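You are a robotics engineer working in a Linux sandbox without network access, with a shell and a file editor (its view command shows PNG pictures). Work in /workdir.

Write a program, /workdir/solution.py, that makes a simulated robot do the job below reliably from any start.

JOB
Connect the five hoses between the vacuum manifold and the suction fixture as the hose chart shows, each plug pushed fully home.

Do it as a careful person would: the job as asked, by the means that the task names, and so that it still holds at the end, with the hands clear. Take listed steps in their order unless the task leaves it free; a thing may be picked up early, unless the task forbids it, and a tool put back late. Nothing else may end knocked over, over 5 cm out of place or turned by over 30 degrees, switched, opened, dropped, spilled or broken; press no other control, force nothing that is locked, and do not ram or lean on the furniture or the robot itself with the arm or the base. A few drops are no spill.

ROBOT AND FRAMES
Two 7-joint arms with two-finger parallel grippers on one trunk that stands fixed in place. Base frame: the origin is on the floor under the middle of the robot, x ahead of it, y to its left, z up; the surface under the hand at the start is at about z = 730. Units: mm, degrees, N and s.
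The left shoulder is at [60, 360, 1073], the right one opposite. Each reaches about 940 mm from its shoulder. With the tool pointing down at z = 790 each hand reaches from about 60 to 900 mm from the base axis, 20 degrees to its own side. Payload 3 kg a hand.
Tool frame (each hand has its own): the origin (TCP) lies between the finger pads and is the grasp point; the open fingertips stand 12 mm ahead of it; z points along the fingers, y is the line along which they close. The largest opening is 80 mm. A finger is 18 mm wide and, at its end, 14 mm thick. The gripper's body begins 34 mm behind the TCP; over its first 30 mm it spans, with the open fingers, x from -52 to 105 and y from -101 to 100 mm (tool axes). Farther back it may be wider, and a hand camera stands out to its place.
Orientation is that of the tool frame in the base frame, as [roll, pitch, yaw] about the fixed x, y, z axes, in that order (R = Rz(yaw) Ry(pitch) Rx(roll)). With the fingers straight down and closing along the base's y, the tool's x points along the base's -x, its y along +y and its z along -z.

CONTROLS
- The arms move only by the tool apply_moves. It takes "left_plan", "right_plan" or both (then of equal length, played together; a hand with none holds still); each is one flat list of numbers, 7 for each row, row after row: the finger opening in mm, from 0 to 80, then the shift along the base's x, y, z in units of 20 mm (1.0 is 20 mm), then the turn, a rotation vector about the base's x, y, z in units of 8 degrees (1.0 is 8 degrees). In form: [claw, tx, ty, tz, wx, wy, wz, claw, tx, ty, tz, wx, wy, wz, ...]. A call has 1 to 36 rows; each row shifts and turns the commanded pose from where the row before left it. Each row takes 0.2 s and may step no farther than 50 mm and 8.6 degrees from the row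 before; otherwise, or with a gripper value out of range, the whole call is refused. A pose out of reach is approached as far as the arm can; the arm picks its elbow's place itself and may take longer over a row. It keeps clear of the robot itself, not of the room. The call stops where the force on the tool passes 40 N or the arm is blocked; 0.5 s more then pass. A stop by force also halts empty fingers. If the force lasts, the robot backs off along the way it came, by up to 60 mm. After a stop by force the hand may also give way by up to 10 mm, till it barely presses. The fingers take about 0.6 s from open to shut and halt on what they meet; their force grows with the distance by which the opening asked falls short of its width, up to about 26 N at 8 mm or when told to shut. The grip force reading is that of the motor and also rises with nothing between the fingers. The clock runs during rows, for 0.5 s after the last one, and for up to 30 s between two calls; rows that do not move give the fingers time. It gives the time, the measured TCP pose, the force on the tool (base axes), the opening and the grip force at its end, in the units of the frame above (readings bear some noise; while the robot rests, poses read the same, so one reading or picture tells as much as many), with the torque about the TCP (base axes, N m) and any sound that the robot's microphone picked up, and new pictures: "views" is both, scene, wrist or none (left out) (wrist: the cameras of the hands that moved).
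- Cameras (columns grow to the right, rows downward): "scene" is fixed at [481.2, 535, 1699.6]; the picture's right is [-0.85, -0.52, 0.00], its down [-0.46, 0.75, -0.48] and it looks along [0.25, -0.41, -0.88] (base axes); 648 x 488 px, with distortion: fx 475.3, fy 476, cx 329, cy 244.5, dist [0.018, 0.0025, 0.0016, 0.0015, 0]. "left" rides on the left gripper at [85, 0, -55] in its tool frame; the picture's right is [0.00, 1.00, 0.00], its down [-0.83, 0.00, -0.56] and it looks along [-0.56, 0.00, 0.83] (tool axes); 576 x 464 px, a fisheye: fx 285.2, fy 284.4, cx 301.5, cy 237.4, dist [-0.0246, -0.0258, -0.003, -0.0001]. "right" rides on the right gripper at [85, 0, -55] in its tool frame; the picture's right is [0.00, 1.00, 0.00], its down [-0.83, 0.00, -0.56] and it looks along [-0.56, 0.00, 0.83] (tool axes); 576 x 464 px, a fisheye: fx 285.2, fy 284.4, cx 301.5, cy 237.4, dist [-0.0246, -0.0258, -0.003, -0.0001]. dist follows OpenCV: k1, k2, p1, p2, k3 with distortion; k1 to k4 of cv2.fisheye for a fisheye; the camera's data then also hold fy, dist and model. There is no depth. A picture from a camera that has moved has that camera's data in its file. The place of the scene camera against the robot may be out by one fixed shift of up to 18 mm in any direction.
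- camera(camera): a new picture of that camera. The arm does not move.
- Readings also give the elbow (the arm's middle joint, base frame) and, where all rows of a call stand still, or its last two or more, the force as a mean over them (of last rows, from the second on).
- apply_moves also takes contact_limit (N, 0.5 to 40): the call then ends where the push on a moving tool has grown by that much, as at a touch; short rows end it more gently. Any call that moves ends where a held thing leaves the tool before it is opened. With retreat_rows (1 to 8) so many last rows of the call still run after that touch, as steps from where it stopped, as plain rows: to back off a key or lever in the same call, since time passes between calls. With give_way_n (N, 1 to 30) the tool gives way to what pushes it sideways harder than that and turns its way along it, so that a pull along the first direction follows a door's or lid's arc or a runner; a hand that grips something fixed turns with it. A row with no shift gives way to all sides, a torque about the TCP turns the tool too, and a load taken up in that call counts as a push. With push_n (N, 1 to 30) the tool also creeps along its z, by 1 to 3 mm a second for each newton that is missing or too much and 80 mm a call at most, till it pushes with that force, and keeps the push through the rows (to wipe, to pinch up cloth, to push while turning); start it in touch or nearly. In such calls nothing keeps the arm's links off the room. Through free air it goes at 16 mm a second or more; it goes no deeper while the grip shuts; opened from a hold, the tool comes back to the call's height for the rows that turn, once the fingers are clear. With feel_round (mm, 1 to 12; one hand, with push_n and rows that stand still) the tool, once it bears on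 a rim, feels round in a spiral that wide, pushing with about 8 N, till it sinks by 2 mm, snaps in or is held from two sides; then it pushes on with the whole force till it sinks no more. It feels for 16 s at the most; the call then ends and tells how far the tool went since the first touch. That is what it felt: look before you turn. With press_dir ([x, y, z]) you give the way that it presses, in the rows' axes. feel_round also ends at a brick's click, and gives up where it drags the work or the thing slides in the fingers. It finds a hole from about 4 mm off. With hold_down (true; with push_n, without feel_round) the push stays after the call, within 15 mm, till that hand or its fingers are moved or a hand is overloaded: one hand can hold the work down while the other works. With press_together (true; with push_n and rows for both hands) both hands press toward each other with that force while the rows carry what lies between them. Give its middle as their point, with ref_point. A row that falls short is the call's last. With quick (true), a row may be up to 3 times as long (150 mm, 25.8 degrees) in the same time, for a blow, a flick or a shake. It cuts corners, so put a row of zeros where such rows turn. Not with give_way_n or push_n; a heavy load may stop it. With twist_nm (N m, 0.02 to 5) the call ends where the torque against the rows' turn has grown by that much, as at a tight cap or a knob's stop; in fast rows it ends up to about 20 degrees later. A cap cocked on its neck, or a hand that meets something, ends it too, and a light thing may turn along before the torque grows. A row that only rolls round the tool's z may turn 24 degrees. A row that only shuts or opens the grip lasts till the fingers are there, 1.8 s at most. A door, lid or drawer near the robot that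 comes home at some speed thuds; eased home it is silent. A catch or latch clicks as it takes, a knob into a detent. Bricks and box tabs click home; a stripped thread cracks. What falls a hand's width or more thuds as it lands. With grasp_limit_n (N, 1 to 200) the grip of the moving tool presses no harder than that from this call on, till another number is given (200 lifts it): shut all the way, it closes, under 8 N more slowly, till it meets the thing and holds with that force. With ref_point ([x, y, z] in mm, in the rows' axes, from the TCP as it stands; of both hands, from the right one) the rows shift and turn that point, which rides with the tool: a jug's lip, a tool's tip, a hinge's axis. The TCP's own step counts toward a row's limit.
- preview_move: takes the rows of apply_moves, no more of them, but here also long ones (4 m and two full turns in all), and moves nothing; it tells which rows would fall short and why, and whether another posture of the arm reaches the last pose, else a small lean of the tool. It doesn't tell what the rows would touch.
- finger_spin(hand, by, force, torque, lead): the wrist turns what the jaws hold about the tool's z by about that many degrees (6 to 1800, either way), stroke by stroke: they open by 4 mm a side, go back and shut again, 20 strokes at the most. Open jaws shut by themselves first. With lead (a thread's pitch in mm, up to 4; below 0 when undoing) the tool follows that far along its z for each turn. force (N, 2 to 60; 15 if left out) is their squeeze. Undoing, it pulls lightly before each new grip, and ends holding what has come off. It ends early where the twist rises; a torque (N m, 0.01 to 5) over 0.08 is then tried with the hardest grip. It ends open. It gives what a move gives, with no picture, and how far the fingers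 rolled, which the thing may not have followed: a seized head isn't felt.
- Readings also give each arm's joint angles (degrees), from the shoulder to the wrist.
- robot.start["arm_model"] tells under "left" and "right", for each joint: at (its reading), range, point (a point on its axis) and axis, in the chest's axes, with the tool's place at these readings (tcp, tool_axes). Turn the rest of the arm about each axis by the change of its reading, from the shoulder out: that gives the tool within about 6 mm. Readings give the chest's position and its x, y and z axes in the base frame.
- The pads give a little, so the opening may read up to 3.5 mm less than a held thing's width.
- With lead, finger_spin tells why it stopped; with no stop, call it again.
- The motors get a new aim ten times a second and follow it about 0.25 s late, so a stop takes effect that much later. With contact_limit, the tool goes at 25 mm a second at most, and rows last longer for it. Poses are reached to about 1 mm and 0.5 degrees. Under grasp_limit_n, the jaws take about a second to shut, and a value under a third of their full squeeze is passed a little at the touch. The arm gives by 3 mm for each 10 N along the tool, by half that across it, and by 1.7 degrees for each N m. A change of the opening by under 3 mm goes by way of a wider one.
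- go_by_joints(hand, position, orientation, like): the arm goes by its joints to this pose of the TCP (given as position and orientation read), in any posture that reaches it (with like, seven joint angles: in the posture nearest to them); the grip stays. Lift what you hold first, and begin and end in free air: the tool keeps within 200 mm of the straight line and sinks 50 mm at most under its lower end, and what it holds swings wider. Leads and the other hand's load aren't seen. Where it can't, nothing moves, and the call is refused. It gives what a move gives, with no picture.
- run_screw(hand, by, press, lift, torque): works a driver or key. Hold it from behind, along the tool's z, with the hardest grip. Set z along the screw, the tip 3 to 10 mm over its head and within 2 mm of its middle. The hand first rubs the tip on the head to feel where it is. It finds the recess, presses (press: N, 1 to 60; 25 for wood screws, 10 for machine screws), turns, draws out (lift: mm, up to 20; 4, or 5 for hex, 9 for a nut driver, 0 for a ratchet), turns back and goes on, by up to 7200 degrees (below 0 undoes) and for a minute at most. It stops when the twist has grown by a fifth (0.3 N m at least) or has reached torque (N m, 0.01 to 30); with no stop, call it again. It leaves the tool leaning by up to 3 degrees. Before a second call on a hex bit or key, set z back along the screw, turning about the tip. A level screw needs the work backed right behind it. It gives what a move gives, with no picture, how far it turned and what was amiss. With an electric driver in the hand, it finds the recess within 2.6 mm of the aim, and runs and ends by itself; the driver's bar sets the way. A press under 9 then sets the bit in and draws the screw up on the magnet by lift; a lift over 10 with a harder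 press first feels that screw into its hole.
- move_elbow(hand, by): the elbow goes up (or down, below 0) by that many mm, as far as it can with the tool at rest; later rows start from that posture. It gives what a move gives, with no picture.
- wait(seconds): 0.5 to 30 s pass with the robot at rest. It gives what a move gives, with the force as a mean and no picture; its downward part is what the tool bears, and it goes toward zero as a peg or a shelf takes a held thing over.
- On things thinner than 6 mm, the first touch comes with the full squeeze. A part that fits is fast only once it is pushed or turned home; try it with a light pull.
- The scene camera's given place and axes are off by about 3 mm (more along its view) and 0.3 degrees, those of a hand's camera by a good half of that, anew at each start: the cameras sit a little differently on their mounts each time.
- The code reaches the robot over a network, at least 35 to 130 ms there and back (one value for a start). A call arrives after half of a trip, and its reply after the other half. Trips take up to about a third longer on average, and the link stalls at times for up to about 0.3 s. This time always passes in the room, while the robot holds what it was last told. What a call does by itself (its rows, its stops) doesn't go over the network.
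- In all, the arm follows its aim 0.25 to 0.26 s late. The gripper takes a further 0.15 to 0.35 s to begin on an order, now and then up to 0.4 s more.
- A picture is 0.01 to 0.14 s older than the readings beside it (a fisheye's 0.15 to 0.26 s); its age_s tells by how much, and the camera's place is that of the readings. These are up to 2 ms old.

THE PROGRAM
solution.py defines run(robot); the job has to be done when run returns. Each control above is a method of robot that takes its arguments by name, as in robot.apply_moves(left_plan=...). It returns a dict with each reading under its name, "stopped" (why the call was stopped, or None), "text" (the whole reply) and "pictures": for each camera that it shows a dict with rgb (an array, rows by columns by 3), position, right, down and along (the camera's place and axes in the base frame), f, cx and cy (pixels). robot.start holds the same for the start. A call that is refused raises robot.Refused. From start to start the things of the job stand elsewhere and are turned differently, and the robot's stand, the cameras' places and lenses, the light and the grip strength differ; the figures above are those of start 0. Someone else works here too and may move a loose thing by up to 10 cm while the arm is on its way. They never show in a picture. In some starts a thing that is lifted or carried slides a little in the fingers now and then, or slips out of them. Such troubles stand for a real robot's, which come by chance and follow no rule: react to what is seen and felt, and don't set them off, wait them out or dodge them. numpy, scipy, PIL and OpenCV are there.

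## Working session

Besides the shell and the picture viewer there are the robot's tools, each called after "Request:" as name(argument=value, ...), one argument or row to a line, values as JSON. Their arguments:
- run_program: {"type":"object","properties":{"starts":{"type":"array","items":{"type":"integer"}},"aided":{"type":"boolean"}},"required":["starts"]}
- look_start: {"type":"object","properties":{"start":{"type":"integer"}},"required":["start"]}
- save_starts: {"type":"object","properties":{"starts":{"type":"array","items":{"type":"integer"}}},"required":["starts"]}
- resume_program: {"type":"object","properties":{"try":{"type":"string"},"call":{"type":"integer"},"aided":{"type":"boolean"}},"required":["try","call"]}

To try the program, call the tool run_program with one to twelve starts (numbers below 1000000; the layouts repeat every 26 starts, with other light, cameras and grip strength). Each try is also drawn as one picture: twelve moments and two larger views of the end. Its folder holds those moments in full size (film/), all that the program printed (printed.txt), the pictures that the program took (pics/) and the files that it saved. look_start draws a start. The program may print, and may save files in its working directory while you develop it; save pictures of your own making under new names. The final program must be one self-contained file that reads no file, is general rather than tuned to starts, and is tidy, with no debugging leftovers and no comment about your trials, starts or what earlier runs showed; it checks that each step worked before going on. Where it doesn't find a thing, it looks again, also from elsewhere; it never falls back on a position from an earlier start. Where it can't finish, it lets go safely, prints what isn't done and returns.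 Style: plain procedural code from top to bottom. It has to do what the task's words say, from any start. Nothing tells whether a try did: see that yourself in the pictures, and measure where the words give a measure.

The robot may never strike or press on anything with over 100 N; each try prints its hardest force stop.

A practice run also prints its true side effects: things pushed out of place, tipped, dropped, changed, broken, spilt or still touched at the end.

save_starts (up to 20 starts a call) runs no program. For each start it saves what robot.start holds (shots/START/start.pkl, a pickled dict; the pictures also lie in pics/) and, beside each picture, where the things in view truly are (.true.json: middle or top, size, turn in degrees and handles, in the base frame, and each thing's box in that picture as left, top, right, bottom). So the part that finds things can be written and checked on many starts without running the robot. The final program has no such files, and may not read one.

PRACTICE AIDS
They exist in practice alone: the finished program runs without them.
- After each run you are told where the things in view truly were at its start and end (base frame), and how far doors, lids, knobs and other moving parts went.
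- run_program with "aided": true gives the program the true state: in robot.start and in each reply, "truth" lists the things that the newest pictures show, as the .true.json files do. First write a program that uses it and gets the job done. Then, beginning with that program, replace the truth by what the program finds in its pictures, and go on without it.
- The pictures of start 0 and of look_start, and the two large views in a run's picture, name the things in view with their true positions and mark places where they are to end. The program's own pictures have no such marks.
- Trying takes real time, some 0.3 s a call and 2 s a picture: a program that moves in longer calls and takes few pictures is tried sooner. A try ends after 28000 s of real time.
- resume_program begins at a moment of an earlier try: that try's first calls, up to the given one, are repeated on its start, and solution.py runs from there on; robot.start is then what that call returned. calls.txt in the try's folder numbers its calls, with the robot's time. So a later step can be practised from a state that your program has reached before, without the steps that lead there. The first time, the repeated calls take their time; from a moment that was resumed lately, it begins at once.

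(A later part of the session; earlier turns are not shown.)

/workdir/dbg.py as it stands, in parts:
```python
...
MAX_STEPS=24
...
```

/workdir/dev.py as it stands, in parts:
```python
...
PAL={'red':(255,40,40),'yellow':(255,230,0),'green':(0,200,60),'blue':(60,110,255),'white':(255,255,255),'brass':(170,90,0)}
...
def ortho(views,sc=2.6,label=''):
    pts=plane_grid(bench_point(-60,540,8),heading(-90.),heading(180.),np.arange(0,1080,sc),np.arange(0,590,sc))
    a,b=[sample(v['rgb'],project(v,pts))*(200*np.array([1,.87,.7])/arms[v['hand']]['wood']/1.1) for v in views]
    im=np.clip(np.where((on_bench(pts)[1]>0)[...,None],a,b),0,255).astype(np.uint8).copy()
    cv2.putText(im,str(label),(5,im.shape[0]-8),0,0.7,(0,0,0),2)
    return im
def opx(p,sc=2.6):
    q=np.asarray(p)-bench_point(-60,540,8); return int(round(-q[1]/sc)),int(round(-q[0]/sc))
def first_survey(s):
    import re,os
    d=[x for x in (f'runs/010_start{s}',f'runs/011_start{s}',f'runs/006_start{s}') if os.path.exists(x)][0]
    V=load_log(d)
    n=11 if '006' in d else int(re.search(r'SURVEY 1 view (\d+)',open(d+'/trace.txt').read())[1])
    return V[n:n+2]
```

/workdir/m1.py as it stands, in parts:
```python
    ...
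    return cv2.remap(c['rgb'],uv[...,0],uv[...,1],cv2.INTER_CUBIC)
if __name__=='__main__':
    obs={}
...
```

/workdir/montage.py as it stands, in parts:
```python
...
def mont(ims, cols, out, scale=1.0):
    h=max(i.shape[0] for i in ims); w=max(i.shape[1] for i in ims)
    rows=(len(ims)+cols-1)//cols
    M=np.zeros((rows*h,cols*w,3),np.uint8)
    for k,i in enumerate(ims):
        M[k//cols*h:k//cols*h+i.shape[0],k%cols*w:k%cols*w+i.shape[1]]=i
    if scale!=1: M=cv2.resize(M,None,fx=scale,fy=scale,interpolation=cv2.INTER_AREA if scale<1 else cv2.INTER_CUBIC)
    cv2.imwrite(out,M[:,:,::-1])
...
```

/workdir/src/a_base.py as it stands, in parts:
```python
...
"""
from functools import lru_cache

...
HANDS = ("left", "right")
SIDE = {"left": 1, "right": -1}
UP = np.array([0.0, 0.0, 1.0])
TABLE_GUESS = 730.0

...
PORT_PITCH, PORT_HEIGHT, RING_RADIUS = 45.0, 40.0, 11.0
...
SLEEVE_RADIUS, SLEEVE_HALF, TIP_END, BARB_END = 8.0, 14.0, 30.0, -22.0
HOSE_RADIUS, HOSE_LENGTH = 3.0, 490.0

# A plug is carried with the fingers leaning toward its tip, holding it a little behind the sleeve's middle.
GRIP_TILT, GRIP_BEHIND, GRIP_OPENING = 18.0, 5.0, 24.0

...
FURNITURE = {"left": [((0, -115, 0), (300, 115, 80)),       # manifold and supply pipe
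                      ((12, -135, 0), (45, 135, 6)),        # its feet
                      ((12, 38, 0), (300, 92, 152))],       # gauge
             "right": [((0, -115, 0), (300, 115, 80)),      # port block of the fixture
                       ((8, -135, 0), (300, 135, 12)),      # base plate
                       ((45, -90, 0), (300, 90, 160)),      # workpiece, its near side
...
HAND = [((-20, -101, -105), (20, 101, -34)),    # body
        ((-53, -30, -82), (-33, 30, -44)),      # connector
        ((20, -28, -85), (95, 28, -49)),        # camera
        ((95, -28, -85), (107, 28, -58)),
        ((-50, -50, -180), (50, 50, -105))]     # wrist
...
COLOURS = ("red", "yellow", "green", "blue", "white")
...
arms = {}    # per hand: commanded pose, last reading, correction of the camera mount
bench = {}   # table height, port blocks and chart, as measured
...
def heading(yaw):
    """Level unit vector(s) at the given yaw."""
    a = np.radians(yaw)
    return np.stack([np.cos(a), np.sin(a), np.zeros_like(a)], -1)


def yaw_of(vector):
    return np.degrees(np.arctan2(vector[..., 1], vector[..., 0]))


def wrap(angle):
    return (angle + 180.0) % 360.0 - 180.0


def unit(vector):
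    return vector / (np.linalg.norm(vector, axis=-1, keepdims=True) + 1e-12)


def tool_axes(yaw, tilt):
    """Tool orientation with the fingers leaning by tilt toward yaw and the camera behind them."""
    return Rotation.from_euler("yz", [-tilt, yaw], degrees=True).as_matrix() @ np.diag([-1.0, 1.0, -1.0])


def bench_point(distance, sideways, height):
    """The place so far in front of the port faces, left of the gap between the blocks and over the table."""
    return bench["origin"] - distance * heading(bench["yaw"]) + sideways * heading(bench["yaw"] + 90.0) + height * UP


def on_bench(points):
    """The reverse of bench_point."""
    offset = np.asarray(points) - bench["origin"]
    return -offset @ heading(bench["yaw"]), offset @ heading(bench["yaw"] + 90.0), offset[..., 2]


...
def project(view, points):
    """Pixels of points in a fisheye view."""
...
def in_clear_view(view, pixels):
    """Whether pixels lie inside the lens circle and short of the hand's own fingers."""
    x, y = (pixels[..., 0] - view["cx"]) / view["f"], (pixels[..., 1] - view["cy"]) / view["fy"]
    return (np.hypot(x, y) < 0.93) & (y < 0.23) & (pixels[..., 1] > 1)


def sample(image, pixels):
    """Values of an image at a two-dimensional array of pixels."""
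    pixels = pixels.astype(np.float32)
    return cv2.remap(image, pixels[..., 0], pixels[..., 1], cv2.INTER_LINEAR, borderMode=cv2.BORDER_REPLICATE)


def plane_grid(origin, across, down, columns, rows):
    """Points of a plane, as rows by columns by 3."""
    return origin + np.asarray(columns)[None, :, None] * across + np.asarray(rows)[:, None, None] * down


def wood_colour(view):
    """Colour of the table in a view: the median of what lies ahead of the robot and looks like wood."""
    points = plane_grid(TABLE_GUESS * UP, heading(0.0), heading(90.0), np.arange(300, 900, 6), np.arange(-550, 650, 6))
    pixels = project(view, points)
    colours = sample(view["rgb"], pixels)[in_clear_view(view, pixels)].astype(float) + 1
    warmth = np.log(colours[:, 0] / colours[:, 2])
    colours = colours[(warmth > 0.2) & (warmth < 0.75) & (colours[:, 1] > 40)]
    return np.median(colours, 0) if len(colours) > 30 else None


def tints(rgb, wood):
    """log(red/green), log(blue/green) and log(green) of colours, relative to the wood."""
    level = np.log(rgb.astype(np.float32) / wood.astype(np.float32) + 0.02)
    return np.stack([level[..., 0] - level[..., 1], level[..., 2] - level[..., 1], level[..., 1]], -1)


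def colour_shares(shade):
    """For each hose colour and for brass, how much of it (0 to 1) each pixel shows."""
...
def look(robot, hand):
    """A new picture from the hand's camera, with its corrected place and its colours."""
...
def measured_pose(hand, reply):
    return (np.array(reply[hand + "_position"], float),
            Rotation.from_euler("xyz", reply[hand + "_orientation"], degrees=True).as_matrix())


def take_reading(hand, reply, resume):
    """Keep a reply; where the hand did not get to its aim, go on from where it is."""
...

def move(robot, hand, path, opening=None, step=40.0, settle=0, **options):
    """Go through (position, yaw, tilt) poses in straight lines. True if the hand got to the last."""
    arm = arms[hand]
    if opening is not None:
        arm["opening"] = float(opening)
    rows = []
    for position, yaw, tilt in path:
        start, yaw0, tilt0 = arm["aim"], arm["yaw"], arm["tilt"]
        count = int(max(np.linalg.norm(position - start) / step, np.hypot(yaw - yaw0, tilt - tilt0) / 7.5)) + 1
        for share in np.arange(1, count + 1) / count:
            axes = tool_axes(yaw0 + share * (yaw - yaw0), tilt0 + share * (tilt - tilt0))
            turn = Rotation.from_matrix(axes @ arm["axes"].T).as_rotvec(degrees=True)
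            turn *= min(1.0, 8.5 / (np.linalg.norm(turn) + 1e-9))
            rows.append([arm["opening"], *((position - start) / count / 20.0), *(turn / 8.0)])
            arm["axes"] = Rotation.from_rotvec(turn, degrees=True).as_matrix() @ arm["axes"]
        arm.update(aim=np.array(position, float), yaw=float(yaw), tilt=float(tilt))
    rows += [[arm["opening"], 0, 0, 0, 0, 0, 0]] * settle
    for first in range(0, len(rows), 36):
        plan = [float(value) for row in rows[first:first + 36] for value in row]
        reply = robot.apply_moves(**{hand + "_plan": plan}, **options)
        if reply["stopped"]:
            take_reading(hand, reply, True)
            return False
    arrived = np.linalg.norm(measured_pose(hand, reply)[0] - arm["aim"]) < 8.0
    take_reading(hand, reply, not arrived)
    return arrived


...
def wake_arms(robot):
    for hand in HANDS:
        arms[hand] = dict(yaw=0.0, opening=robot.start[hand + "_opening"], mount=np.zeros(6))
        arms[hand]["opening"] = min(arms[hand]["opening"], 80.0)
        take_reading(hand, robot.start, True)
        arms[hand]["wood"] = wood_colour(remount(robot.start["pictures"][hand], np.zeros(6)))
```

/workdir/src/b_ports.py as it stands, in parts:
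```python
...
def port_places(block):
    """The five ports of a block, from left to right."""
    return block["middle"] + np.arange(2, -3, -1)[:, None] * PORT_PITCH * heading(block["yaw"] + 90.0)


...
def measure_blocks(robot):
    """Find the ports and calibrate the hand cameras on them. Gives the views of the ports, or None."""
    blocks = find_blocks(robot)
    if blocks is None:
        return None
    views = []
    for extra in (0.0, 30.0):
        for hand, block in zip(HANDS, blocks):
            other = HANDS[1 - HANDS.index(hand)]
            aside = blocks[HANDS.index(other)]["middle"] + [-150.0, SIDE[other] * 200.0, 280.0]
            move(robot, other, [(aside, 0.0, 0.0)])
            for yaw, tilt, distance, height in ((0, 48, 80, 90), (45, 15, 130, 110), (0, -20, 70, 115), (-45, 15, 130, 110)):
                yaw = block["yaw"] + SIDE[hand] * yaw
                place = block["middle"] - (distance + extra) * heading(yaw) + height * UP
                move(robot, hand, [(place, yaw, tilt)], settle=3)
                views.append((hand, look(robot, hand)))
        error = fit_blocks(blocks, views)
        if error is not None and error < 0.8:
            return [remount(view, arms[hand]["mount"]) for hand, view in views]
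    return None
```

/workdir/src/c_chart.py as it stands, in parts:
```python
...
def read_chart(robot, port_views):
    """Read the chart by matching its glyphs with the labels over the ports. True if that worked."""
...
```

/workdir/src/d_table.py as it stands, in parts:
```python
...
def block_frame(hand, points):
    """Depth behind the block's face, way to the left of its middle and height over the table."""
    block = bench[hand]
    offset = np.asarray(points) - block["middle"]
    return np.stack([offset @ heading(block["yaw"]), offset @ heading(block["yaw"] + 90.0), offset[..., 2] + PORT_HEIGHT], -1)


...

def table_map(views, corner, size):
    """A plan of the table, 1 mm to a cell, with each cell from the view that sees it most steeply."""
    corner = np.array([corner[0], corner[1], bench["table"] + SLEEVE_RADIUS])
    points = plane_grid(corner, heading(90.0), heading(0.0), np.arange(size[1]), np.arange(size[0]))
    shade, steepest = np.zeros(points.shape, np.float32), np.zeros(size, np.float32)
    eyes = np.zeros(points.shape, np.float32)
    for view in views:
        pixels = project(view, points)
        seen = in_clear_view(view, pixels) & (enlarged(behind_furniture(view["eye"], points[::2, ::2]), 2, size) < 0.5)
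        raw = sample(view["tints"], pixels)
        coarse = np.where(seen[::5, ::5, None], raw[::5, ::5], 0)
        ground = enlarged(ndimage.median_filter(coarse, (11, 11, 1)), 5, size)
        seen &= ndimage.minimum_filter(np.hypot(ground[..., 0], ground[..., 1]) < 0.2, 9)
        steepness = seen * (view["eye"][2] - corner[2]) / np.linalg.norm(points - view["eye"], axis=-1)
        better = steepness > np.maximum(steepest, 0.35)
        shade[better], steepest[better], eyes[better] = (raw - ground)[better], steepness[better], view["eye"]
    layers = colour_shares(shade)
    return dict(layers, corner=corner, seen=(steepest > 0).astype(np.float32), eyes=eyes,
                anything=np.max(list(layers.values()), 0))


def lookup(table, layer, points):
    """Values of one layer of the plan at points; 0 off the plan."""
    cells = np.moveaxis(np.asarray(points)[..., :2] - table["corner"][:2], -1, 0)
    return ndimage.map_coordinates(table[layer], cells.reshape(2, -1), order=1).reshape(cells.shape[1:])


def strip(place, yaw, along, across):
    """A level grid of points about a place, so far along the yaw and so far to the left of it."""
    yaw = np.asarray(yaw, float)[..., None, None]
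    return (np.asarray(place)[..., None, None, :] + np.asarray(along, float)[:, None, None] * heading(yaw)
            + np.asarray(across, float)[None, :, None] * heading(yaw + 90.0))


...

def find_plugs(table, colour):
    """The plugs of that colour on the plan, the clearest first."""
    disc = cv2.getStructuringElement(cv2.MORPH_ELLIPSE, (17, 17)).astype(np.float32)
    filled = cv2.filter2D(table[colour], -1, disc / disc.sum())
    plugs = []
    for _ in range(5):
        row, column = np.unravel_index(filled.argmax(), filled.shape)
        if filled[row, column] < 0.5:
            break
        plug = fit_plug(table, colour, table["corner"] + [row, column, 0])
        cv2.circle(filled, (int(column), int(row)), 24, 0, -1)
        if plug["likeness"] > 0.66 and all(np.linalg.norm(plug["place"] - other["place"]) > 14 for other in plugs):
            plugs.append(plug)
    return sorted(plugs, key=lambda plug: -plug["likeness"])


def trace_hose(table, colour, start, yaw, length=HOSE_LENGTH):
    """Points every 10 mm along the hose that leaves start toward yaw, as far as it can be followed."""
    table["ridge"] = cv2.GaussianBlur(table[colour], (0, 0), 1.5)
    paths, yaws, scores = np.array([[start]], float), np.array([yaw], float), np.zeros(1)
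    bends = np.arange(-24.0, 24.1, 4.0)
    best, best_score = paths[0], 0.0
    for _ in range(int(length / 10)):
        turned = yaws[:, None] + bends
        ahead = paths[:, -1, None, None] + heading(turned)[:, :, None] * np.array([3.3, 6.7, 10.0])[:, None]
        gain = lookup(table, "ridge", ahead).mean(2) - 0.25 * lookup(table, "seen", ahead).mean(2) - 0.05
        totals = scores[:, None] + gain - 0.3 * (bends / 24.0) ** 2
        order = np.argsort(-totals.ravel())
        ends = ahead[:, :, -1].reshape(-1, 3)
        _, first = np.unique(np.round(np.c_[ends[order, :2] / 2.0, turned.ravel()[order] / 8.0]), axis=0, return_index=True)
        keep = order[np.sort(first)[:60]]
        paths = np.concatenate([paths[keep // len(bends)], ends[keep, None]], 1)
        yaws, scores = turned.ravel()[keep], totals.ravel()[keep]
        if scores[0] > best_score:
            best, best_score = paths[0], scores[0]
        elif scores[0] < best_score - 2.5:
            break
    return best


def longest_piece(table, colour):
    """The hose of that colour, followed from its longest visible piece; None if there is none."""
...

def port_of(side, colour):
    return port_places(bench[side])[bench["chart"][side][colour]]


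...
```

```bash
cd /workdir && python3 - <<'E'
import re
p='src/a_base.py'; s=open(p).read()
a=s.index('def wood_colour'); b=s.index('def tints')
s=s[:a]+'''def wood_colour(view):
    """Colour of the table in a view: the median of what lies ahead of the robot."""
    points = plane_grid(TABLE_GUESS * UP, heading(0.0), heading(90.0), np.arange(300, 750, 6), np.arange(-500, 600, 6))
    pixels = project(view, points)
    return np.median(sample(view["rgb"], pixels)[in_clear_view(view, pixels)], 0) + 1.0


'''+s[b:]
a=s.index('def move(robot')
s=s[:a]+'''def rows_to(arm, position, yaw, tilt, count):
    """So many equal rows that take the arm's commanded pose to the given one."""
    rows = []
    for share in np.arange(1, count + 1) / count:
        axes = tool_axes(arm["yaw"] + share * (yaw - arm["yaw"]), arm["tilt"] + share * (tilt - arm["tilt"]))
        turn = Rotation.from_matrix(axes @ arm["axes"].T).as_rotvec(degrees=True)
        turn *= min(1.0, 8.5 / (np.linalg.norm(turn) + 1e-9))
        rows.append([arm["opening"], *((position - arm["aim"]) / count / 20.0), *(turn / 8.0)])
        arm["axes"] = Rotation.from_rotvec(turn, degrees=True).as_matrix() @ arm["axes"]
    arm.update(aim=np.array(position, float), yaw=float(yaw), tilt=float(tilt))
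    return rows


def move_hands(robot, paths, step=40.0, settle=0, **options):
    """Take the hands, in step, through their (position, yaw, tilt) poses. True if they got to the last.

    After two or more settling rows, later moves count from the measured pose, which takes out the arm's error.
    """
    rows = {hand: [] for hand in paths}
    for poses in zip(*paths.values()):
        needed = [max(np.linalg.norm(position - arms[hand]["aim"]) / step,
                      np.hypot(yaw - arms[hand]["yaw"], tilt - arms[hand]["tilt"]) / 7.5)
                  for hand, (position, yaw, tilt) in zip(paths, poses)]
        for hand, pose in zip(paths, poses):
            rows[hand] += rows_to(arms[hand], *pose, int(max(needed)) + 1)
    for hand in paths:
        rows[hand] += [[arms[hand]["opening"], 0, 0, 0, 0, 0, 0]] * settle
    for first in range(0, max(map(len, rows.values())), 36):
        plans = {hand + "_plan": np.ravel(rows[hand][first:first + 36]).tolist() for hand in paths}
        reply = robot.apply_moves(**plans, **options)
        if reply["stopped"]:
            break
    arrived = not reply["stopped"] and all(np.linalg.norm(measured_pose(hand, reply)[0] - arms[hand]["aim"]) < 8.0 for hand in paths)
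    for hand in paths:
        take_reading(hand, reply, settle >= 2 or not arrived)
    return arrived


def move(robot, hand, path, **options):
    return move_hands(robot, {hand: path}, **options)


def shift(robot, hand, by, **options):
    """Move the hand by a vector without turning it."""
    arm = arms[hand]
    return move(robot, hand, [(arm["aim"] + by, arm["yaw"], arm["tilt"])], **options)


def set_opening(robot, hand, opening):
    """Open or shut the fingers; gives the opening that they come to."""
    arms[hand]["opening"] = opening
    move(robot, hand, [], settle=1)
    return arms[hand]["reply"][hand + "_opening"]


def wake_arms(robot):
    """Take over the arms where they stand. The fingers shut with the first move, out of the cameras' way."""
    for hand in HANDS:
        arms[hand] = dict(yaw=0.0, opening=0.0, mount=np.zeros(6), wood=None)
        take_reading(hand, robot.start, True)
'''
s=s.replace('''HOSE_RADIUS, HOSE_LENGTH = 3.0, 490.0
''','''HOSE_RADIUS, HOSE_LENGTH = 3.0, 490.0
SPAN = HOSE_LENGTH - 2 * BARB_END    # from sleeve to sleeve
''')
s=s.replace("GRIP_TILT, GRIP_BEHIND, GRIP_OPENING = 18.0, 5.0, 24.0","GRIP_TILT, GRIP_BEHIND, GRIP_OPENING = 18.0, 5.0, 22.0\nHANDS_APART, TRAVEL_HEIGHT, CARRY_HEIGHT = 320.0, 180.0, 75.0")
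s=s.replace('''SIDE = {"left": 1, "right": -1}
''','''SIDE = {"left": 1, "right": -1}
OTHER = {"left": "right", "right": "left"}
''')
s=s.replace('''def tool_axes(yaw, tilt):''','''def turned(vectors, angle):
    """Level vectors turned about the vertical."""
    return np.linalg.norm(vectors[..., :2], axis=-1, keepdims=True) * heading(yaw_of(vectors) + angle)


def tool_axes(yaw, tilt):''')
open(p,'w').write(s)

p='src/b_ports.py'; s=open(p).read()
s=s.replace('''        for hand in HANDS:
            move(robot, hand, [(np.array([x, 50.0 + SIDE[hand] * y, TABLE_GUESS + z]), 0.0, 10.0)], opening=0, settle=2)
''','''        move_hands(robot, {hand: [(np.array([x, 50.0 + SIDE[hand] * y, TABLE_GUESS + z]), 0.0, 10.0)] for hand in HANDS}, settle=2)
        for hand in HANDS:
''')
s=s.replace('''            other = HANDS[1 - HANDS.index(hand)]
''','''            other = OTHER[hand]
''')
open(p,'w').write(s)

p='src/d_table.py'; s=open(p).read()
s=s.replace('''def table_map(views, corner, size):
    """A plan of the table, 1 mm to a cell, with each cell from the view that sees it most steeply."""
    corner = np.array([corner[0], corner[1], bench["table"] + SLEEVE_RADIUS])''','''def table_map(views, corner, size, height=SLEEVE_RADIUS):
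    """A plan of the table at a height, 1 mm to a cell, with each cell from the view that sees it most steeply."""
    corner = np.array([corner[0], corner[1], bench["table"] + height])''')
s=s.replace("turned = yaws[:, None] + bends","bent = yaws[:, None] + bends").replace("heading(turned)","heading(bent)").replace("turned.ravel()","bent.ravel()")
a=s.index('def port_of')
s=s[:a]+'''def mark_plugs(table):
    """Add to a plan its plugs by colour, and a layer of what stands higher than a hose."""
    table["plugs"] = {colour: find_plugs(table, colour) for colour in COLOURS}
    table["bulky"] = cv2.morphologyEx((table["anything"] > 0.5).astype(np.float32), cv2.MORPH_OPEN, disc(15))
    for plug in sum(table["plugs"].values(), []):
        cells = strip(plug["place"], plug["yaw"], [BARB_END + 3, TIP_END - 3], [0])[:, 0] - table["corner"]
        cv2.line(table["bulky"], *(tuple(int(round(v)) for v in cell[1::-1]) for cell in cells), 1.0, 8)
    return table


def port_of(side, colour):
    return port_places(bench[side])[bench["chart"][side][colour]]


def lengthened(path, count):
    """The path, carried straight on till it has that many points."""
    return np.vstack([path, path[-1] + np.arange(1, count - len(path) + 1)[:, None] * 10.0 * unit(path[-1] - path[-4])])


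def loose_ends(table, colour, seated):
    """The ends of a hose that are not seated.

    Each has its side, its plug (None if unseen) and a line of points, 10 mm apart, from sleeve to sleeve.
    """
    sides = [side for side in HANDS if (side, colour) not in seated]
    count = int(SPAN / 10) + 1
    ends = []
    for plug in table["plugs"][colour] if sides else []:
        body = strip(plug["place"], plug["yaw"], [0.0, -10.0, -20.0], [0.0])[:, 0]
        path = np.vstack([body[:2], trace_hose(table, colour, body[2], plug["yaw"] + 180.0)])
        if len(path) > 5 and len(ends) < len(sides):
            ends.append(dict(plug=plug, path=path, line=lengthened(path, count)))
    if len(ends) < len(sides):
        path = ends[0]["path"] if ends else longest_piece(table, colour)
        if path is None or len(path) < 6:
            return []
        paths = [path[::-1]] if ends else [path, path[::-1]]
        if len(sides) == 1:
            paths = [max(paths, key=lambda path: np.linalg.norm(path[0] - port_of(OTHER[sides[0]], colour)))]
        hidden = max(count - len(path), 0) if ends else 2
        ends += [dict(plug=None, line=lengthened(lengthened(path[::-1], len(path) + hidden)[::-1], count)[:count]) for path in paths]
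    ends.sort(key=lambda end: -on_bench(end["line"][0])[1])
    return [dict(colour=colour, side=side, key=(side, colour), plug=end["plug"], line=end["line"], place=end["line"][0])
            for end, side in zip(ends, sides)]


def crossings(table, end, colours):
    """For each of these colours whose hose lies over this one, the point of the line where it does."""
    steps = np.arange(0.0, len(end["line"]) - 1.0, 0.2)
    points = np.stack([np.interp(steps, np.arange(len(end["line"])), values) for values in end["line"].T], -1)
    covered = lookup(table, end["colour"], points) < 0.3
    over = {colour: covered * lookup(table, colour, points) for colour in colours if colour != end["colour"]}
    return {colour: int(round(steps[shares.argmax()])) for colour, shares in over.items() if shares.max() > 0.6}


def seat_gap(view, side, colour):
    """How far the sleeve of a plug in its port stands off the face, or None if no plug is seen there."""
    port, yaw = port_of(side, colour), bench[side]["yaw"]
    distances = np.arange(14.0, 52.0, 0.25)
    shade = sample(view["tints"], project(view, strip(port, yaw + 180.0, distances, np.arange(-14.0, 14.1, 0.25))))
    around = sample(view["tints"], project(view, strip(port, yaw + 180.0, np.arange(10, 90, 2), np.arange(-35, 36, 2))))
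    shares = colour_shares(shade - np.median(around, (0, 1)))
    sight = (port - view["eye"]) / (view["eye"] - port)[2]
    widths = 0.25 * np.maximum(shares[colour], shares["brass"]).sum(1) / np.hypot(1, sight @ heading(yaw + 90.0))
    wide = widths > 12.0
    if wide.sum() < 20 or wide[-1]:
        return None
    return distances[np.nonzero(wide)[0][-1]] - 2 * SLEEVE_HALF
'''
s=s.replace('''def find_plugs(table, colour):
    """The plugs of that colour on the plan, the clearest first."""
    disc = cv2.getStructuringElement(cv2.MORPH_ELLIPSE, (17, 17)).astype(np.float32)
    filled = cv2.filter2D(table[colour], -1, disc / disc.sum())
''','''def disc(size):
    return cv2.getStructuringElement(cv2.MORPH_ELLIPSE, (size, size))


def find_plugs(table, colour):
    """The plugs of that colour on the plan, the clearest first."""
    filled = cv2.filter2D(table[colour], -1, disc(17) / disc(17).sum())
''')
open(p,'w').write(s)
E
cat > src/e_hand.py <<'E'

# ---------------------------------------------------------------- room for the hand

@lru_cache
def hand_outline(opening):
    """Points on the edges of the hand, in its tool frame."""
    half = opening / 2
    fingers = [((-9, side * half, z0), (9, side * (half + thick), z1))
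               for side in (1, -1) for thick, z0, z1 in ((14, -8, 12), (26, -34, -8))]
    points = []
    for low, high in HAND + fingers:
        steps = [np.linspace(a, b, int(abs(b - a) / 12) + 2) for a, b in zip(low, high)]
        grid = np.stack(np.meshgrid(*steps), -1).reshape(-1, 3)
        points.append(grid[((grid == low) | (grid == high)).sum(1) >= 2])
    return np.vstack(points)


def clearance(place, yaw, tilt, opening=GRIP_OPENING, seated=()):
    """Least distance of the hand from the furniture and from the plugs seated at (side, colour)."""
    points = place + hand_outline(opening) @ tool_axes(yaw, tilt).T
    least = np.inf
    for side in HANDS:
        across = [(2 - bench["chart"][side][colour]) * PORT_PITCH for at, colour in seated if at == side]
        boxes = np.array(FURNITURE[side] + [((-55, y - 8, 0), (0, y + 8, PORT_HEIGHT + 8)) for y in across], float)
        local = block_frame(side, points)[:, None]
        least = min(least, np.maximum(boxes[:, 0] - local, local - boxes[:, 1]).max(-1).min())
    return least


def within_reach(hand, place, yaw, tilt):
    """The yaw, taken the way round that the wrist allows, at which the hand gets to that pose; else None."""
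    wrist = place - 210.0 * tool_axes(yaw, tilt)[:, 2] - [60.0, SIDE[hand] * 360.0, 0.0]
    radius = np.hypot(*wrist[:2])
    yaw = wrap(yaw - SIDE[hand] * 5.0) + SIDE[hand] * 5.0
    if 230.0 < radius < 785.0 and -170.0 < SIDE[hand] * yaw < 195.0 - 0.09 * radius + SIDE[hand] * yaw_of(wrist):
        return yaw
    return None


def tip_height(tilt):
    """How high the tool's origin is when the fingertips all but touch the table."""
    return 12.0 * np.cos(np.radians(tilt)) + 9.0 * abs(np.sin(np.radians(tilt))) + 0.5


def at_height(place, height):
    return np.array([place[0], place[1], bench["table"] + height])


def travel(robot, poses, **options):
    """Take empty hands to their poses, above everything that stands on the table."""
    def raised(place):
        return at_height(place, max(place[2] - bench["table"], TRAVEL_HEIGHT))

    paths = {hand: [(raised(arms[hand]["aim"]), arms[hand]["yaw"], arms[hand]["tilt"]), (raised(place), yaw, tilt), (place, yaw, tilt)]
             for hand, (place, yaw, tilt) in poses.items()}
    return move_hands(robot, paths, **options)


def holding(hand):
    """Whether the shut fingers have something between them."""
    return arms[hand]["opening"] == 0 and arms[hand]["reply"][hand + "_opening"] > 2.0


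def make_room(robot, hand, places):
    """Draw the other hand aside, if it is empty and this one is to work at these places."""
    other = OTHER[hand]
    needed = max(SIDE[other] * on_bench(place)[1] for place in places) + HANDS_APART
    if needed > SIDE[other] * on_bench(arms[other]["aim"])[1] and not holding(other):
        travel(robot, {other: (bench_point(200.0, SIDE[other] * min(needed + 20.0, 540.0), 330.0), bench["yaw"], -15.0)})


# ---------------------------------------------------------------- looking

def survey_pose(hand, variant=0):
    distance, sideways, height = ((150, 250, 330), (110, 170, 300), (210, 330, 360))[variant % 3]
    return bench_point(distance, SIDE[hand] * sideways, height), bench["yaw"], -15.0


def survey(robot, variant):
    """Look down with both hands and make a plan of the table."""
    travel(robot, {hand: survey_pose(hand, variant) for hand in HANDS}, settle=3)
    return mark_plugs(table_map([look(robot, hand) for hand in HANDS], bench["origin"][:2] - [530.0, 600.0], (730, 1300)))


def port_gaps(robot, keys):
    """For each (side, colour), how far its plug stands off the face, seen from straight above; None if it is not there."""
    travel(robot, {hand: (bench_point(2 * SLEEVE_HALF + 1.0, SIDE[hand] * 185.0, TRAVEL_HEIGHT), bench["yaw"] + SIDE[hand] * 90.0, 0.0)
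                   for hand in HANDS}, settle=3)
    views = {hand: look(robot, hand) for hand in HANDS}
    return {(side, colour): seat_gap(views[side], side, colour) for side, colour in keys}


def close_look(robot, grip):
    """Two views of a grip's place, from above to its right and to its left. None if the hand does not get there."""
    hand, yaw = grip["hand"], grip["yaw"]
    arms[hand]["opening"] = grip["opening"]
    for ahead in (85.0, 50.0, 20.0, -15.0):
        places = strip(at_height(grip["place"], 140.0), yaw, [ahead], [-50.0, 50.0])[0]
        if all(within_reach(hand, place, yaw, 0.0) is not None and clearance(place, yaw, 0.0) > 10.0 for place in places):
            break
    if not travel(robot, {hand: (places[0], yaw, 0.0)}, settle=3):
        return None
    first = look(robot, hand)
    move(robot, hand, [(places[1], yaw, 0.0)], step=35.0, settle=3)
    return first, look(robot, hand)


def near_map(views, place, height=SLEEVE_RADIUS):
    return table_map(views, place[:2] - 100.0, (200, 200), height)


def locate_plug(views, plug):
    """The plug, with its true height, from two close views; None if it no longer lies about there."""
    for height in (SLEEVE_RADIUS, 25.0, 45.0):
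        found = [[new for new in find_plugs(near_map([view], plug["place"], height), plug["colour"])
                  if np.linalg.norm((new["place"] - plug["place"])[:2]) < 45.0 and abs(wrap(new["yaw"] - plug["yaw"])) < 35.0]
                 for view in views]
        if all(found):
            first, second = found[0][0], found[1][0]
            across = heading(plug["yaw"] + 90.0)
            slants = [(new["place"] - view["eye"]) / (new["place"] - view["eye"])[2] for new, view in zip((first, second), views)]
            rise = (second["place"] - first["place"]) @ across / ((slants[0] - slants[1]) @ across)
            place = (first["place"] + second["place"] + rise * (slants[0] + slants[1])) / 2
            if SLEEVE_RADIUS - 4.0 < height + rise < 70.0:
                return dict(first, place=place, yaw=first["yaw"] + wrap(second["yaw"] - first["yaw"]) / 2)
    return None
E
cat > src/f_plan.py <<'E'

# ---------------------------------------------------------------- choosing grips

def crowded(table, layer, place, yaw, along, inner, outer):
    """Whether a layer shows anything to the left or right of a place, between these distances."""
    across = np.arange(inner, outer + 0.1, 1.5)
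    points = strip(place, yaw, np.arange(along[0], along[1] + 0.1, 2.0), np.r_[across, -across])
    return (lookup(table, layer, points) > 0.45).sum() > 2


def firm_grips(table, plug, seated):
    """The grips with which a hand can take a plug that lies flat and free straight to a port."""
    yaw = plug["yaw"]
    place = at_height(plug["place"] - GRIP_BEHIND * heading(yaw), tip_height(GRIP_TILT))
    if (plug["place"][2] > bench["table"] + SLEEVE_RADIUS + 2.5 or clearance(place, yaw, GRIP_TILT, seated=seated) < 4.0
            or crowded(table, "anything", plug["place"], yaw, (-14, 12), 12.0, GRIP_OPENING / 2 + 15.5)
            or lookup(table, plug["colour"], strip(plug["place"], yaw, np.arange(-10, 11, 2), [-3, 0, 3])).mean() < 0.8):
        return []
    grips = [dict(hand=hand, place=place, yaw=within_reach(hand, place, yaw, GRIP_TILT), tilt=GRIP_TILT, opening=GRIP_OPENING,
                  widths=(12.0, 17.5), length=GRIP_BEHIND) for hand in HANDS]
    return [grip for grip in grips if grip["yaw"] is not None]


def upright_grips(place, yaw, opening, seated, **details):
    """The hands and yaws with which upright fingers can straddle a line, the handiest first."""
    grips = []
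    for way in (yaw, yaw + 180.0):
        room = clearance(place, way, 0.0, opening, seated)
        for hand in HANDS:
            reached = within_reach(hand, place, way, 0.0)
            if room > 4.0 and reached is not None:
                awkward = 0.2 * abs(reached) - 0.3 * SIDE[hand] * np.clip(on_bench(place)[1], -150, 150) - min(room, 15.0)
                grips.append(dict(details, hand=hand, place=place, yaw=reached, tilt=0.0, opening=opening, awkward=awkward))
    return sorted(grips, key=lambda grip: grip["awkward"])


def pinch_grips(table, plug, seated):
    """Grips on the upper half of a sleeve, with the fingertips just above any hoses that lie beside it."""
    level = max(plug["place"][2] - bench["table"], SLEEVE_RADIUS)
    for behind in (0.0, 6.0, -6.0, 10.0):
        place = plug["place"] - behind * heading(plug["yaw"])
        beside = (place, plug["yaw"], (-10, 10), 12.0, GRIP_OPENING / 2 + 15.0)
        if (level < 22.0 and crowded(table, "bulky", *beside)
                or lookup(table, plug["colour"], strip(place, plug["yaw"], np.arange(-4, 5, 2), [-3, 0, 3])).mean() < 0.8):
            continue
        for tips in (6.5,) if crowded(table, "anything", *beside) else (2.0, 6.5):
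            grips = upright_grips(at_height(place, tip_height(0) + max(tips, level - 6.0)), plug["yaw"], GRIP_OPENING, seated,
                                  widths=(11.0, 17.5), length=behind)
            if grips:
                return grips
    return []


def lifting_grip(table, plug, hands, seated):
    """The best grip with which one of these hands can begin to take the plug to its port, or None."""
    grips = firm_grips(table, plug, seated)
    grips += [grip for grip in pinch_grips(table, plug, seated) if abs(wrap(grip["yaw"] - plug["yaw"])) < 1.0]
    return next((grip for hand in hands for grip in grips if grip["hand"] == hand), None)


def hose_grips(table, end, seated, bundles):
    """Grips along a hose where the fingers have room. With bundles, they may take in a hose beside it."""
    line = end["line"]
    shapes = [(0.0, 20.0)] + bundles * [(4.0, 28.0), (-4.0, 28.0), (9.0, 38.0), (-9.0, 38.0)]
    grips, last = [], -np.inf
    for i in range(4, len(line) - (17 if (OTHER[end["side"]], end["colour"]) in seated else 4)):
        yaw = yaw_of(line[i - 2] - line[i + 2])
        if i < last + 4 or lookup(table, end["colour"], strip(line[i], yaw, [-8, 0, 8], [-2, 0, 2])).max(1).min() < 0.5:
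            continue
        for (aside, opening), askew in product(shapes, (0.0, 15.0, -15.0)):
            place = at_height(line[i - 1:i + 2].mean(0) + aside * heading(yaw + 90.0), tip_height(0))
            if not (crowded(table, "anything", place, yaw + askew, (-11, 11), opening / 2 - 1.0, opening / 2 + 15.0)
                    or crowded(table, "bulky", place, yaw + askew, (-11, 11), 0.0, opening / 2)):
                found = upright_grips(place, yaw + askew, opening, seated, widths=(2.5, 14.0), length=10.0 * i, aside=aside * heading(yaw + 90.0))
                if found:
                    grips, last = grips + found[:2], i
                    break
    return grips


# ---------------------------------------------------------------- choosing where to lay a hose

def too_near(points):
    """By how much plugs at these points are too near the blocks for the hand."""
    distance, sideways, _ = on_bench(points)
    return np.clip(np.minimum(135.0 - distance, 360.0 - np.abs(sideways)), 0.0, None)


def under_loops(points):
    """How deep these points lie in the area that the connected hoses cover."""
    distance, sideways, _ = on_bench(points)
    return 245.0 * np.clip(1 - np.cbrt((np.maximum(distance, 0.0) / 245.0) ** 3 + np.abs(sideways / 285.0) ** 3), 0.0, None)


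def near_edge(points):
    """How far these points reach into the table's margin."""
    distance, sideways, _ = on_bench(points)
    return np.clip(np.maximum(distance - 430.0, np.maximum(-510.0 - sideways, sideways - 600.0)), 0.0, None)


def dragged(line, grip, goals, turns):
    """Where the points of a hose come to lie when the grip is taken to each goal and turned there.

    Near the grip the hose moves with it; farther off it only trails or is pushed along.
    """
    offsets = (line - grip["place"]) * [1, 1, 0]
    stiff = np.clip(1.5 - np.abs(10.0 * np.arange(len(line)) - grip["length"]) / 170.0, 0.05, 1.0)[:, None]
    trailing = unit((line - goals[:, None]) * [1, 1, 0]) * np.linalg.norm(offsets, axis=1, keepdims=True)
    return goals[:, None] + stiff * turned(offsets, turns[:, None]) + (1 - stiff) * trailing


def free_distance(table, end):
    """A layer with the distance from the nearest thing on the table other than this end of the hose."""
    taken = ((table["anything"] > 0.45) | (table["seen"] < 0.5)).astype(np.uint8)
    own = np.vstack([end["line"][0] + TIP_END * unit(end["line"][0] - end["line"][1]), end["line"][:3]]) - table["corner"]
    cv2.polylines(taken, [own[:, 1::-1].round().astype(np.int32)], False, 0, 20)
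    taken[cv2.dilate(table[end["colour"]], disc(7)) > 0.4] = 0
    return cv2.distanceTransform(1 - taken, cv2.DIST_L2, 3)


def best_goal(table, end, ends, grip, seated, least, clear):
    """The cheapest (cost, place, yaw) for the gripping hand that leaves the plug free and handy, or None.

    The plug has to move by the least way; with clear, it is also to leave the area of the loops.
    """
    line, hand, colour = end["line"], grip["hand"], end["colour"]
    steps = np.arange(-270.0, 271.0, 15.0)
    goals = np.tile(plane_grid(grip["place"], heading(0.0), heading(90.0), steps, steps).reshape(-1, 3), (3, 1))
    extra = np.repeat([0.0, 25.0, -25.0], len(steps) ** 2)
    pivot = line[min(int(grip["length"] / 10) + 22, len(line) - 1)]
    stiff = np.clip(1.5 - grip["length"] / 170.0, 0.0, 1.0)
    turns = 1.3 * stiff * wrap(yaw_of(goals - pivot) - yaw_of(grip["place"] - pivot)) + extra
    after = dragged(line, grip, goals, turns)
    plugs, yaws = after[:, 0], yaw_of(after[:, 0] - after[:, 2])
    room = lookup(table, "free", strip(plugs, yaws, [-25.0, -10.0, 5.0, 20.0], [0.0])).min((1, 2))
    ways = np.linalg.norm((after - line)[..., :2], axis=-1)
    pushed = np.linalg.norm(grip["place"] - line[-1]) - np.linalg.norm(goals - line[-1], axis=1)
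    costs = (0.5 * np.linalg.norm(goals - grip["place"], axis=1) + 1.5 * np.abs(extra) + stiff * np.maximum(pushed, 0.0)
             + stiff * (3.0 * np.maximum(48.0 - room, 0.0) + (not clear) * 20.0 * np.maximum(32.0 - room, 0.0))
             + 5.0 * too_near(plugs) + 10.0 * near_edge(after).max(1)
             + clear * 4.0 * under_loops(plugs + 25.0 * unit(bench["origin"] - plugs)))
    if (OTHER[end["side"]], colour) in seated:
        costs[np.linalg.norm(goals - port_of(OTHER[end["side"]], colour), axis=1) > SPAN - grip["length"] - 90.0] = np.inf
    else:
        apart = SIDE[end["side"]] * (on_bench(plugs)[1] - on_bench(after[:, -1])[1])
        costs += 2.0 * np.maximum(HANDS_APART + 40.0 - apart, 0.0) + 2.0 * too_near(after[:, -1]) + 0.5 * clear * under_loops(after[:, -1])
        if holding(OTHER[hand]):
            costs += 5.0 * ways[:, -1]
    for other, i in end["under"].items():
        outermost = max(on_bench(over["line"])[0].max() for over in ends if over["colour"] == other)
        outward = on_bench(after[:, i])[0] - on_bench(line[i])[0]
        costs += 0.4 * ways[:, i] + 5.0 * np.clip(outermost + 0.7 * outward - 440.0, 0.0, np.maximum(outward, 0.0))
    costs[ways[:, 0] < least] = np.inf
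    for i in np.argsort(costs)[:300]:
        yaw = grip["yaw"] + turns[i]
        reached = within_reach(hand, goals[i], yaw, 0.0)
        if (np.isfinite(costs[i]) and reached is not None and abs(reached - yaw) < 1.0
                and all(within_reach(end["side"], plugs[i], yaws[i] + error, GRIP_TILT) is not None for error in (-10.0, 10.0))
                and clearance(goals[i], yaw, 0.0, 30.0, seated) > 8.0):
            return costs[i], goals[i], yaw
    return None


def plan_shift(table, end, ends, seated, tries):
    """A grip, and a place and yaw to take it to, that bring this end of a hose to a better place; or None."""
    table["free"] = free_distance(table, end)
    for bundles in (False, True):
        grips = hose_grips(table, end, seated, bundles) + (pinch_grips(table, end["plug"], seated)[:2] if end["plug"] else [])
        plans = []
        for grip in grips:
            goal = best_goal(table, end, ends, grip, seated, min(25.0 + 15.0 * tries, 80.0), True)
            if goal:
                plans.append((goal[0] + 0.3 * grip["length"] + 40.0 * (grip["length"] > 30) + grip["awkward"], grip, *goal[1:]))
        if plans:
            return min(plans, key=lambda plan: plan[0])[1:]
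    return None
E
cat > src/g_act.py <<'E'

# ---------------------------------------------------------------- handling

def let_go(robot, hand):
    """Open the fingers and rise straight up."""
    set_opening(robot, hand, max(arms[hand]["opening"], 25.0))
    shift(robot, hand, max(bench["table"] + TRAVEL_HEIGHT - arms[hand]["aim"][2], 0.0) * UP)


def lower(robot, hand, place, yaw, tilt):
    """Bring the hand down to a pose, the last of the way slowly and no farther than a light touch."""
    move(robot, hand, [(place + 16.0 * UP, yaw, tilt)], step=25.0, settle=2)
    move(robot, hand, [(place, yaw, tilt)], step=3.0, contact_limit=6.0)


def take(robot, grip):
    """Lower the fingers round the thing and shut them. True if they hold something of its width."""
    hand, place, pose = grip["hand"], grip["place"], (grip["yaw"], grip["tilt"])
    arms[hand]["opening"] = grip["opening"]
    move(robot, hand, [(at_height(place, 140.0), *pose)])
    lower(robot, hand, place, *pose)
    if arms[hand]["at"][2] < place[2] + 4.5 and grip["widths"][0] < set_opening(robot, hand, 0.0) < grip["widths"][1]:
        return True
    let_go(robot, hand)
    return False


def carry(robot, goals, height):
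    """Lift what the hands hold and take it over their (place, yaw) goals, turning only away from the blocks.

    A hand that loses its hold lets go and drops out. Gives the hands that got there.
    """
    def away(place):
        distance, sideways, _ = on_bench(place)
        return bench_point(max(distance, 115.0), sideways, height)

    for _ in range(3):
        paths = {}
        for hand, (goal, yaw) in goals.items():
            start, start_yaw, tilt = arms[hand]["aim"], arms[hand]["yaw"], arms[hand]["tilt"]
            paths[hand] = [(at_height(start, height), start_yaw, tilt), (away(start), start_yaw, tilt),
                           (away(goal), yaw, tilt), (at_height(goal, height), yaw, tilt)]
        arrived = move_hands(robot, paths, step=25.0)
        for hand in paths:
            if not holding(hand):
                let_go(robot, hand)
        goals = {hand: goal for hand, goal in goals.items() if holding(hand)}
        if arrived or not goals:
            return list(goals)
    return []


def set_down(robot, hand):
    """Lay down what the hand still holds, where it is, and let go."""
    arm = arms[hand]
    if holding(hand):
        lower(robot, hand, at_height(arm["aim"], tip_height(arm["tilt"]) + 7.0), arm["yaw"], arm["tilt"])
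        let_go(robot, hand)


def aimed_anew(views, end, grip, seated):
    """The grip, set right by the close views; None if it is no longer to be had."""
    near = mark_plugs(near_map(views, grip["place"]))
    if grip["length"] < SLEEVE_HALF:
        plug = locate_plug(views, end["plug"])
        grips = pinch_grips(near, plug, seated) if plug else []
        return next((new for new in grips if new["hand"] == grip["hand"] and abs(new["yaw"] - grip["yaw"]) < 40.0), None)
    across = np.arange(-16.0, 16.1, 1.0)
    points = strip(grip["place"] - grip["aside"], grip["yaw"], np.arange(-6, 7, 2), across)
    ridge = sum(lookup(near_map([view], grip["place"]), end["colour"], points).mean(0) for view in views)
    if ridge.sum() < 5.0:
        return None
    place = grip["place"] + heading(grip["yaw"] + 90.0) * (ridge @ across) / ridge.sum()
    return dict(grip, place=place) if clearance(place, grip["yaw"], 0.0, grip["opening"], seated) > 2.0 else None


def shift_hose(robot, end, grip, goal, yaw, seated):
    """Take a hose by the grip and lay it down at the goal."""
    hand = grip["hand"]
    make_room(robot, hand, [grip["place"], goal])
    views = close_look(robot, grip)
    grip = views and aimed_anew(views, end, grip, seated)
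    if grip and take(robot, grip):
        carry(robot, {hand: (goal, yaw)}, max(60.0 + 0.3 * min(grip["length"], 200.0), grip["place"][2] - bench["table"] + 30.0))
        set_down(robot, hand)


def regrip(robot, grip, goal, yaw):
    """Take a pinched plug to a free place and grip it firmly there, without letting it go. True if that worked."""
    hand = grip["hand"]
    if not carry(robot, {hand: (goal, yaw)}, max(50.0, grip["place"][2] - bench["table"] + 30.0)):
        return False
    lower(robot, hand, at_height(goal, tip_height(0) + 6.5), yaw, 0.0)
    set_opening(robot, hand, 2 * SLEEVE_RADIUS + 3.5)
    place = at_height(goal + (grip["length"] - GRIP_BEHIND) * heading(yaw), tip_height(GRIP_TILT))
    move(robot, hand, [(place + 5.0 * UP, yaw, GRIP_TILT)], settle=2)
    move(robot, hand, [(place, yaw, GRIP_TILT)], step=2.0, contact_limit=6.0)
    return arms[hand]["at"][2] < place[2] + 3.0 and 12.0 < set_opening(robot, hand, 0.0) < 17.5


def pick_up(robot, table, end, ends, seated):
    """Get the plug firmly between the fingers while it lies level on the table. True if that worked."""
    hand = end["grip"]["hand"]
    make_room(robot, hand, [end["place"], port_of(*end["key"])])
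    views = close_look(robot, end["grip"])
    plug = views and locate_plug(views, end["plug"])
    grip = plug and lifting_grip(mark_plugs(near_map(views, plug["place"])), plug, [hand], seated)
    if not grip or not take(robot, grip):
        return False
    if grip["tilt"] == GRIP_TILT and arms[hand]["at"][2] < grip["place"][2] + 2.5:
        return True
    table["free"] = free_distance(table, end)
    moved = dict(end, line=end["line"] + (plug["place"] - end["place"]) * [1, 1, 0])
    goal = best_goal(table, moved, ends, grip, seated, 0.0, False)
    if goal and regrip(robot, grip, *goal[1:]):
        return True
    let_go(robot, hand)
    return False


def push(robot, hand, side, radius):
    """Push the held plug at the block, feeling for the hole. Gives whether it sank in, and whether it snapped home."""
    reply = robot.apply_moves(**{hand + "_plan": [0.0] * 35}, push_n=15.0, feel_round=radius,
                              press_dir=heading(bench[side]["yaw"]).tolist())
    take_reading(hand, reply, True)
    snapped = "snap" in str(reply.get("heard", ""))
    return snapped or "sank" in str(reply["stopped"]), snapped


def push_again(robot, hand, side, colour, gap):
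    """Grip a plug afresh where it stands in its port, which lets it come level, and push. True if it snapped home."""
    yaw = bench[side]["yaw"]
    place = port_of(side, colour) - (SLEEVE_HALF + GRIP_BEHIND + gap) * heading(yaw) + (tip_height(GRIP_TILT) - SLEEVE_RADIUS) * UP
    set_opening(robot, hand, GRIP_OPENING + 2.0)
    if np.linalg.norm(arms[hand]["aim"] - place) > 20.0:
        make_room(robot, hand, [place])
        travel(robot, {hand: (place + 60.0 * UP, yaw, GRIP_TILT)})
        lower(robot, hand, place, yaw, GRIP_TILT)
    else:
        move(robot, hand, [(place, yaw, GRIP_TILT)], step=3.0, contact_limit=6.0)
    return 12.0 < set_opening(robot, hand, 0.0) < 17.5 and push(robot, hand, side, 1.0)[1]


def plug_in(robot, hand, side, colour):
    """Push the held plug into its port and let go of it there. False if it did not go in."""
    arm, yaw = arms[hand], bench[side]["yaw"]
    ahead = heading(yaw)
    touch = port_of(side, colour) - (TIP_END + GRIP_BEHIND) * ahead + arm["over_axis"] * UP
    make_room(robot, hand, [touch])
    if not carry(robot, {hand: (touch - 20.0 * ahead, yaw)}, CARRY_HEIGHT):
        return False
    for radius in (4.0, 7.0):
        move(robot, hand, [(touch - 20.0 * ahead, yaw, GRIP_TILT)], step=12.0, settle=3)
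        move(robot, hand, [(touch - 5.0 * ahead, yaw, GRIP_TILT)], step=4.0, contact_limit=5.0)
        if not holding(hand):
            break
        sank, snapped = push(robot, hand, side, radius)
        if sank and (arm["at"] - touch) @ ahead > 5.0:
            if not snapped:
                push_again(robot, hand, side, colour, 5.0)
            let_go(robot, hand)
            return True
        shift(robot, hand, -((arm["at"] - touch) @ ahead + 20.0) * ahead, step=8.0)
    if holding(hand):
        carry(robot, {hand: (bench_point(270.0, on_bench(touch)[1], 0.0), yaw + SIDE[side] * 45.0)}, CARRY_HEIGHT)
        set_down(robot, hand)
    else:
        let_go(robot, hand)
    return False


def connect(robot, table, chosen, ends, seated):
    """Take up the chosen ends of a hose, one in each hand, and plug them in."""
    taken = {}
    for end in sorted(chosen, key=lambda end: end["grip"]["tilt"]):
        if not pick_up(robot, table, end, ends, seated):
            for hand in taken:
                let_go(robot, hand)
            return
        hand = end["grip"]["hand"]
        arms[hand]["over_axis"] = arms[hand]["at"][2] - bench["table"] - SLEEVE_RADIUS
        taken[hand] = end
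    places = {hand: on_bench(port_of(*end["key"]))[1] for hand, end in taken.items()}
    if len(taken) == 2:
        places["right"] = min(places["right"], places["left"] - HANDS_APART)
    carry(robot, {hand: (bench_point(115.0, places[hand], 0.0), bench["yaw"]) for hand in taken}, CARRY_HEIGHT)
    for hand in HANDS:
        if hand in taken and holding(hand) and plug_in(robot, hand, *taken[hand]["key"]):
            seated.add(taken[hand]["key"])
E
cat > src/h_main.py <<'E'

# ---------------------------------------------------------------- the job

def check_ports(robot, seated):
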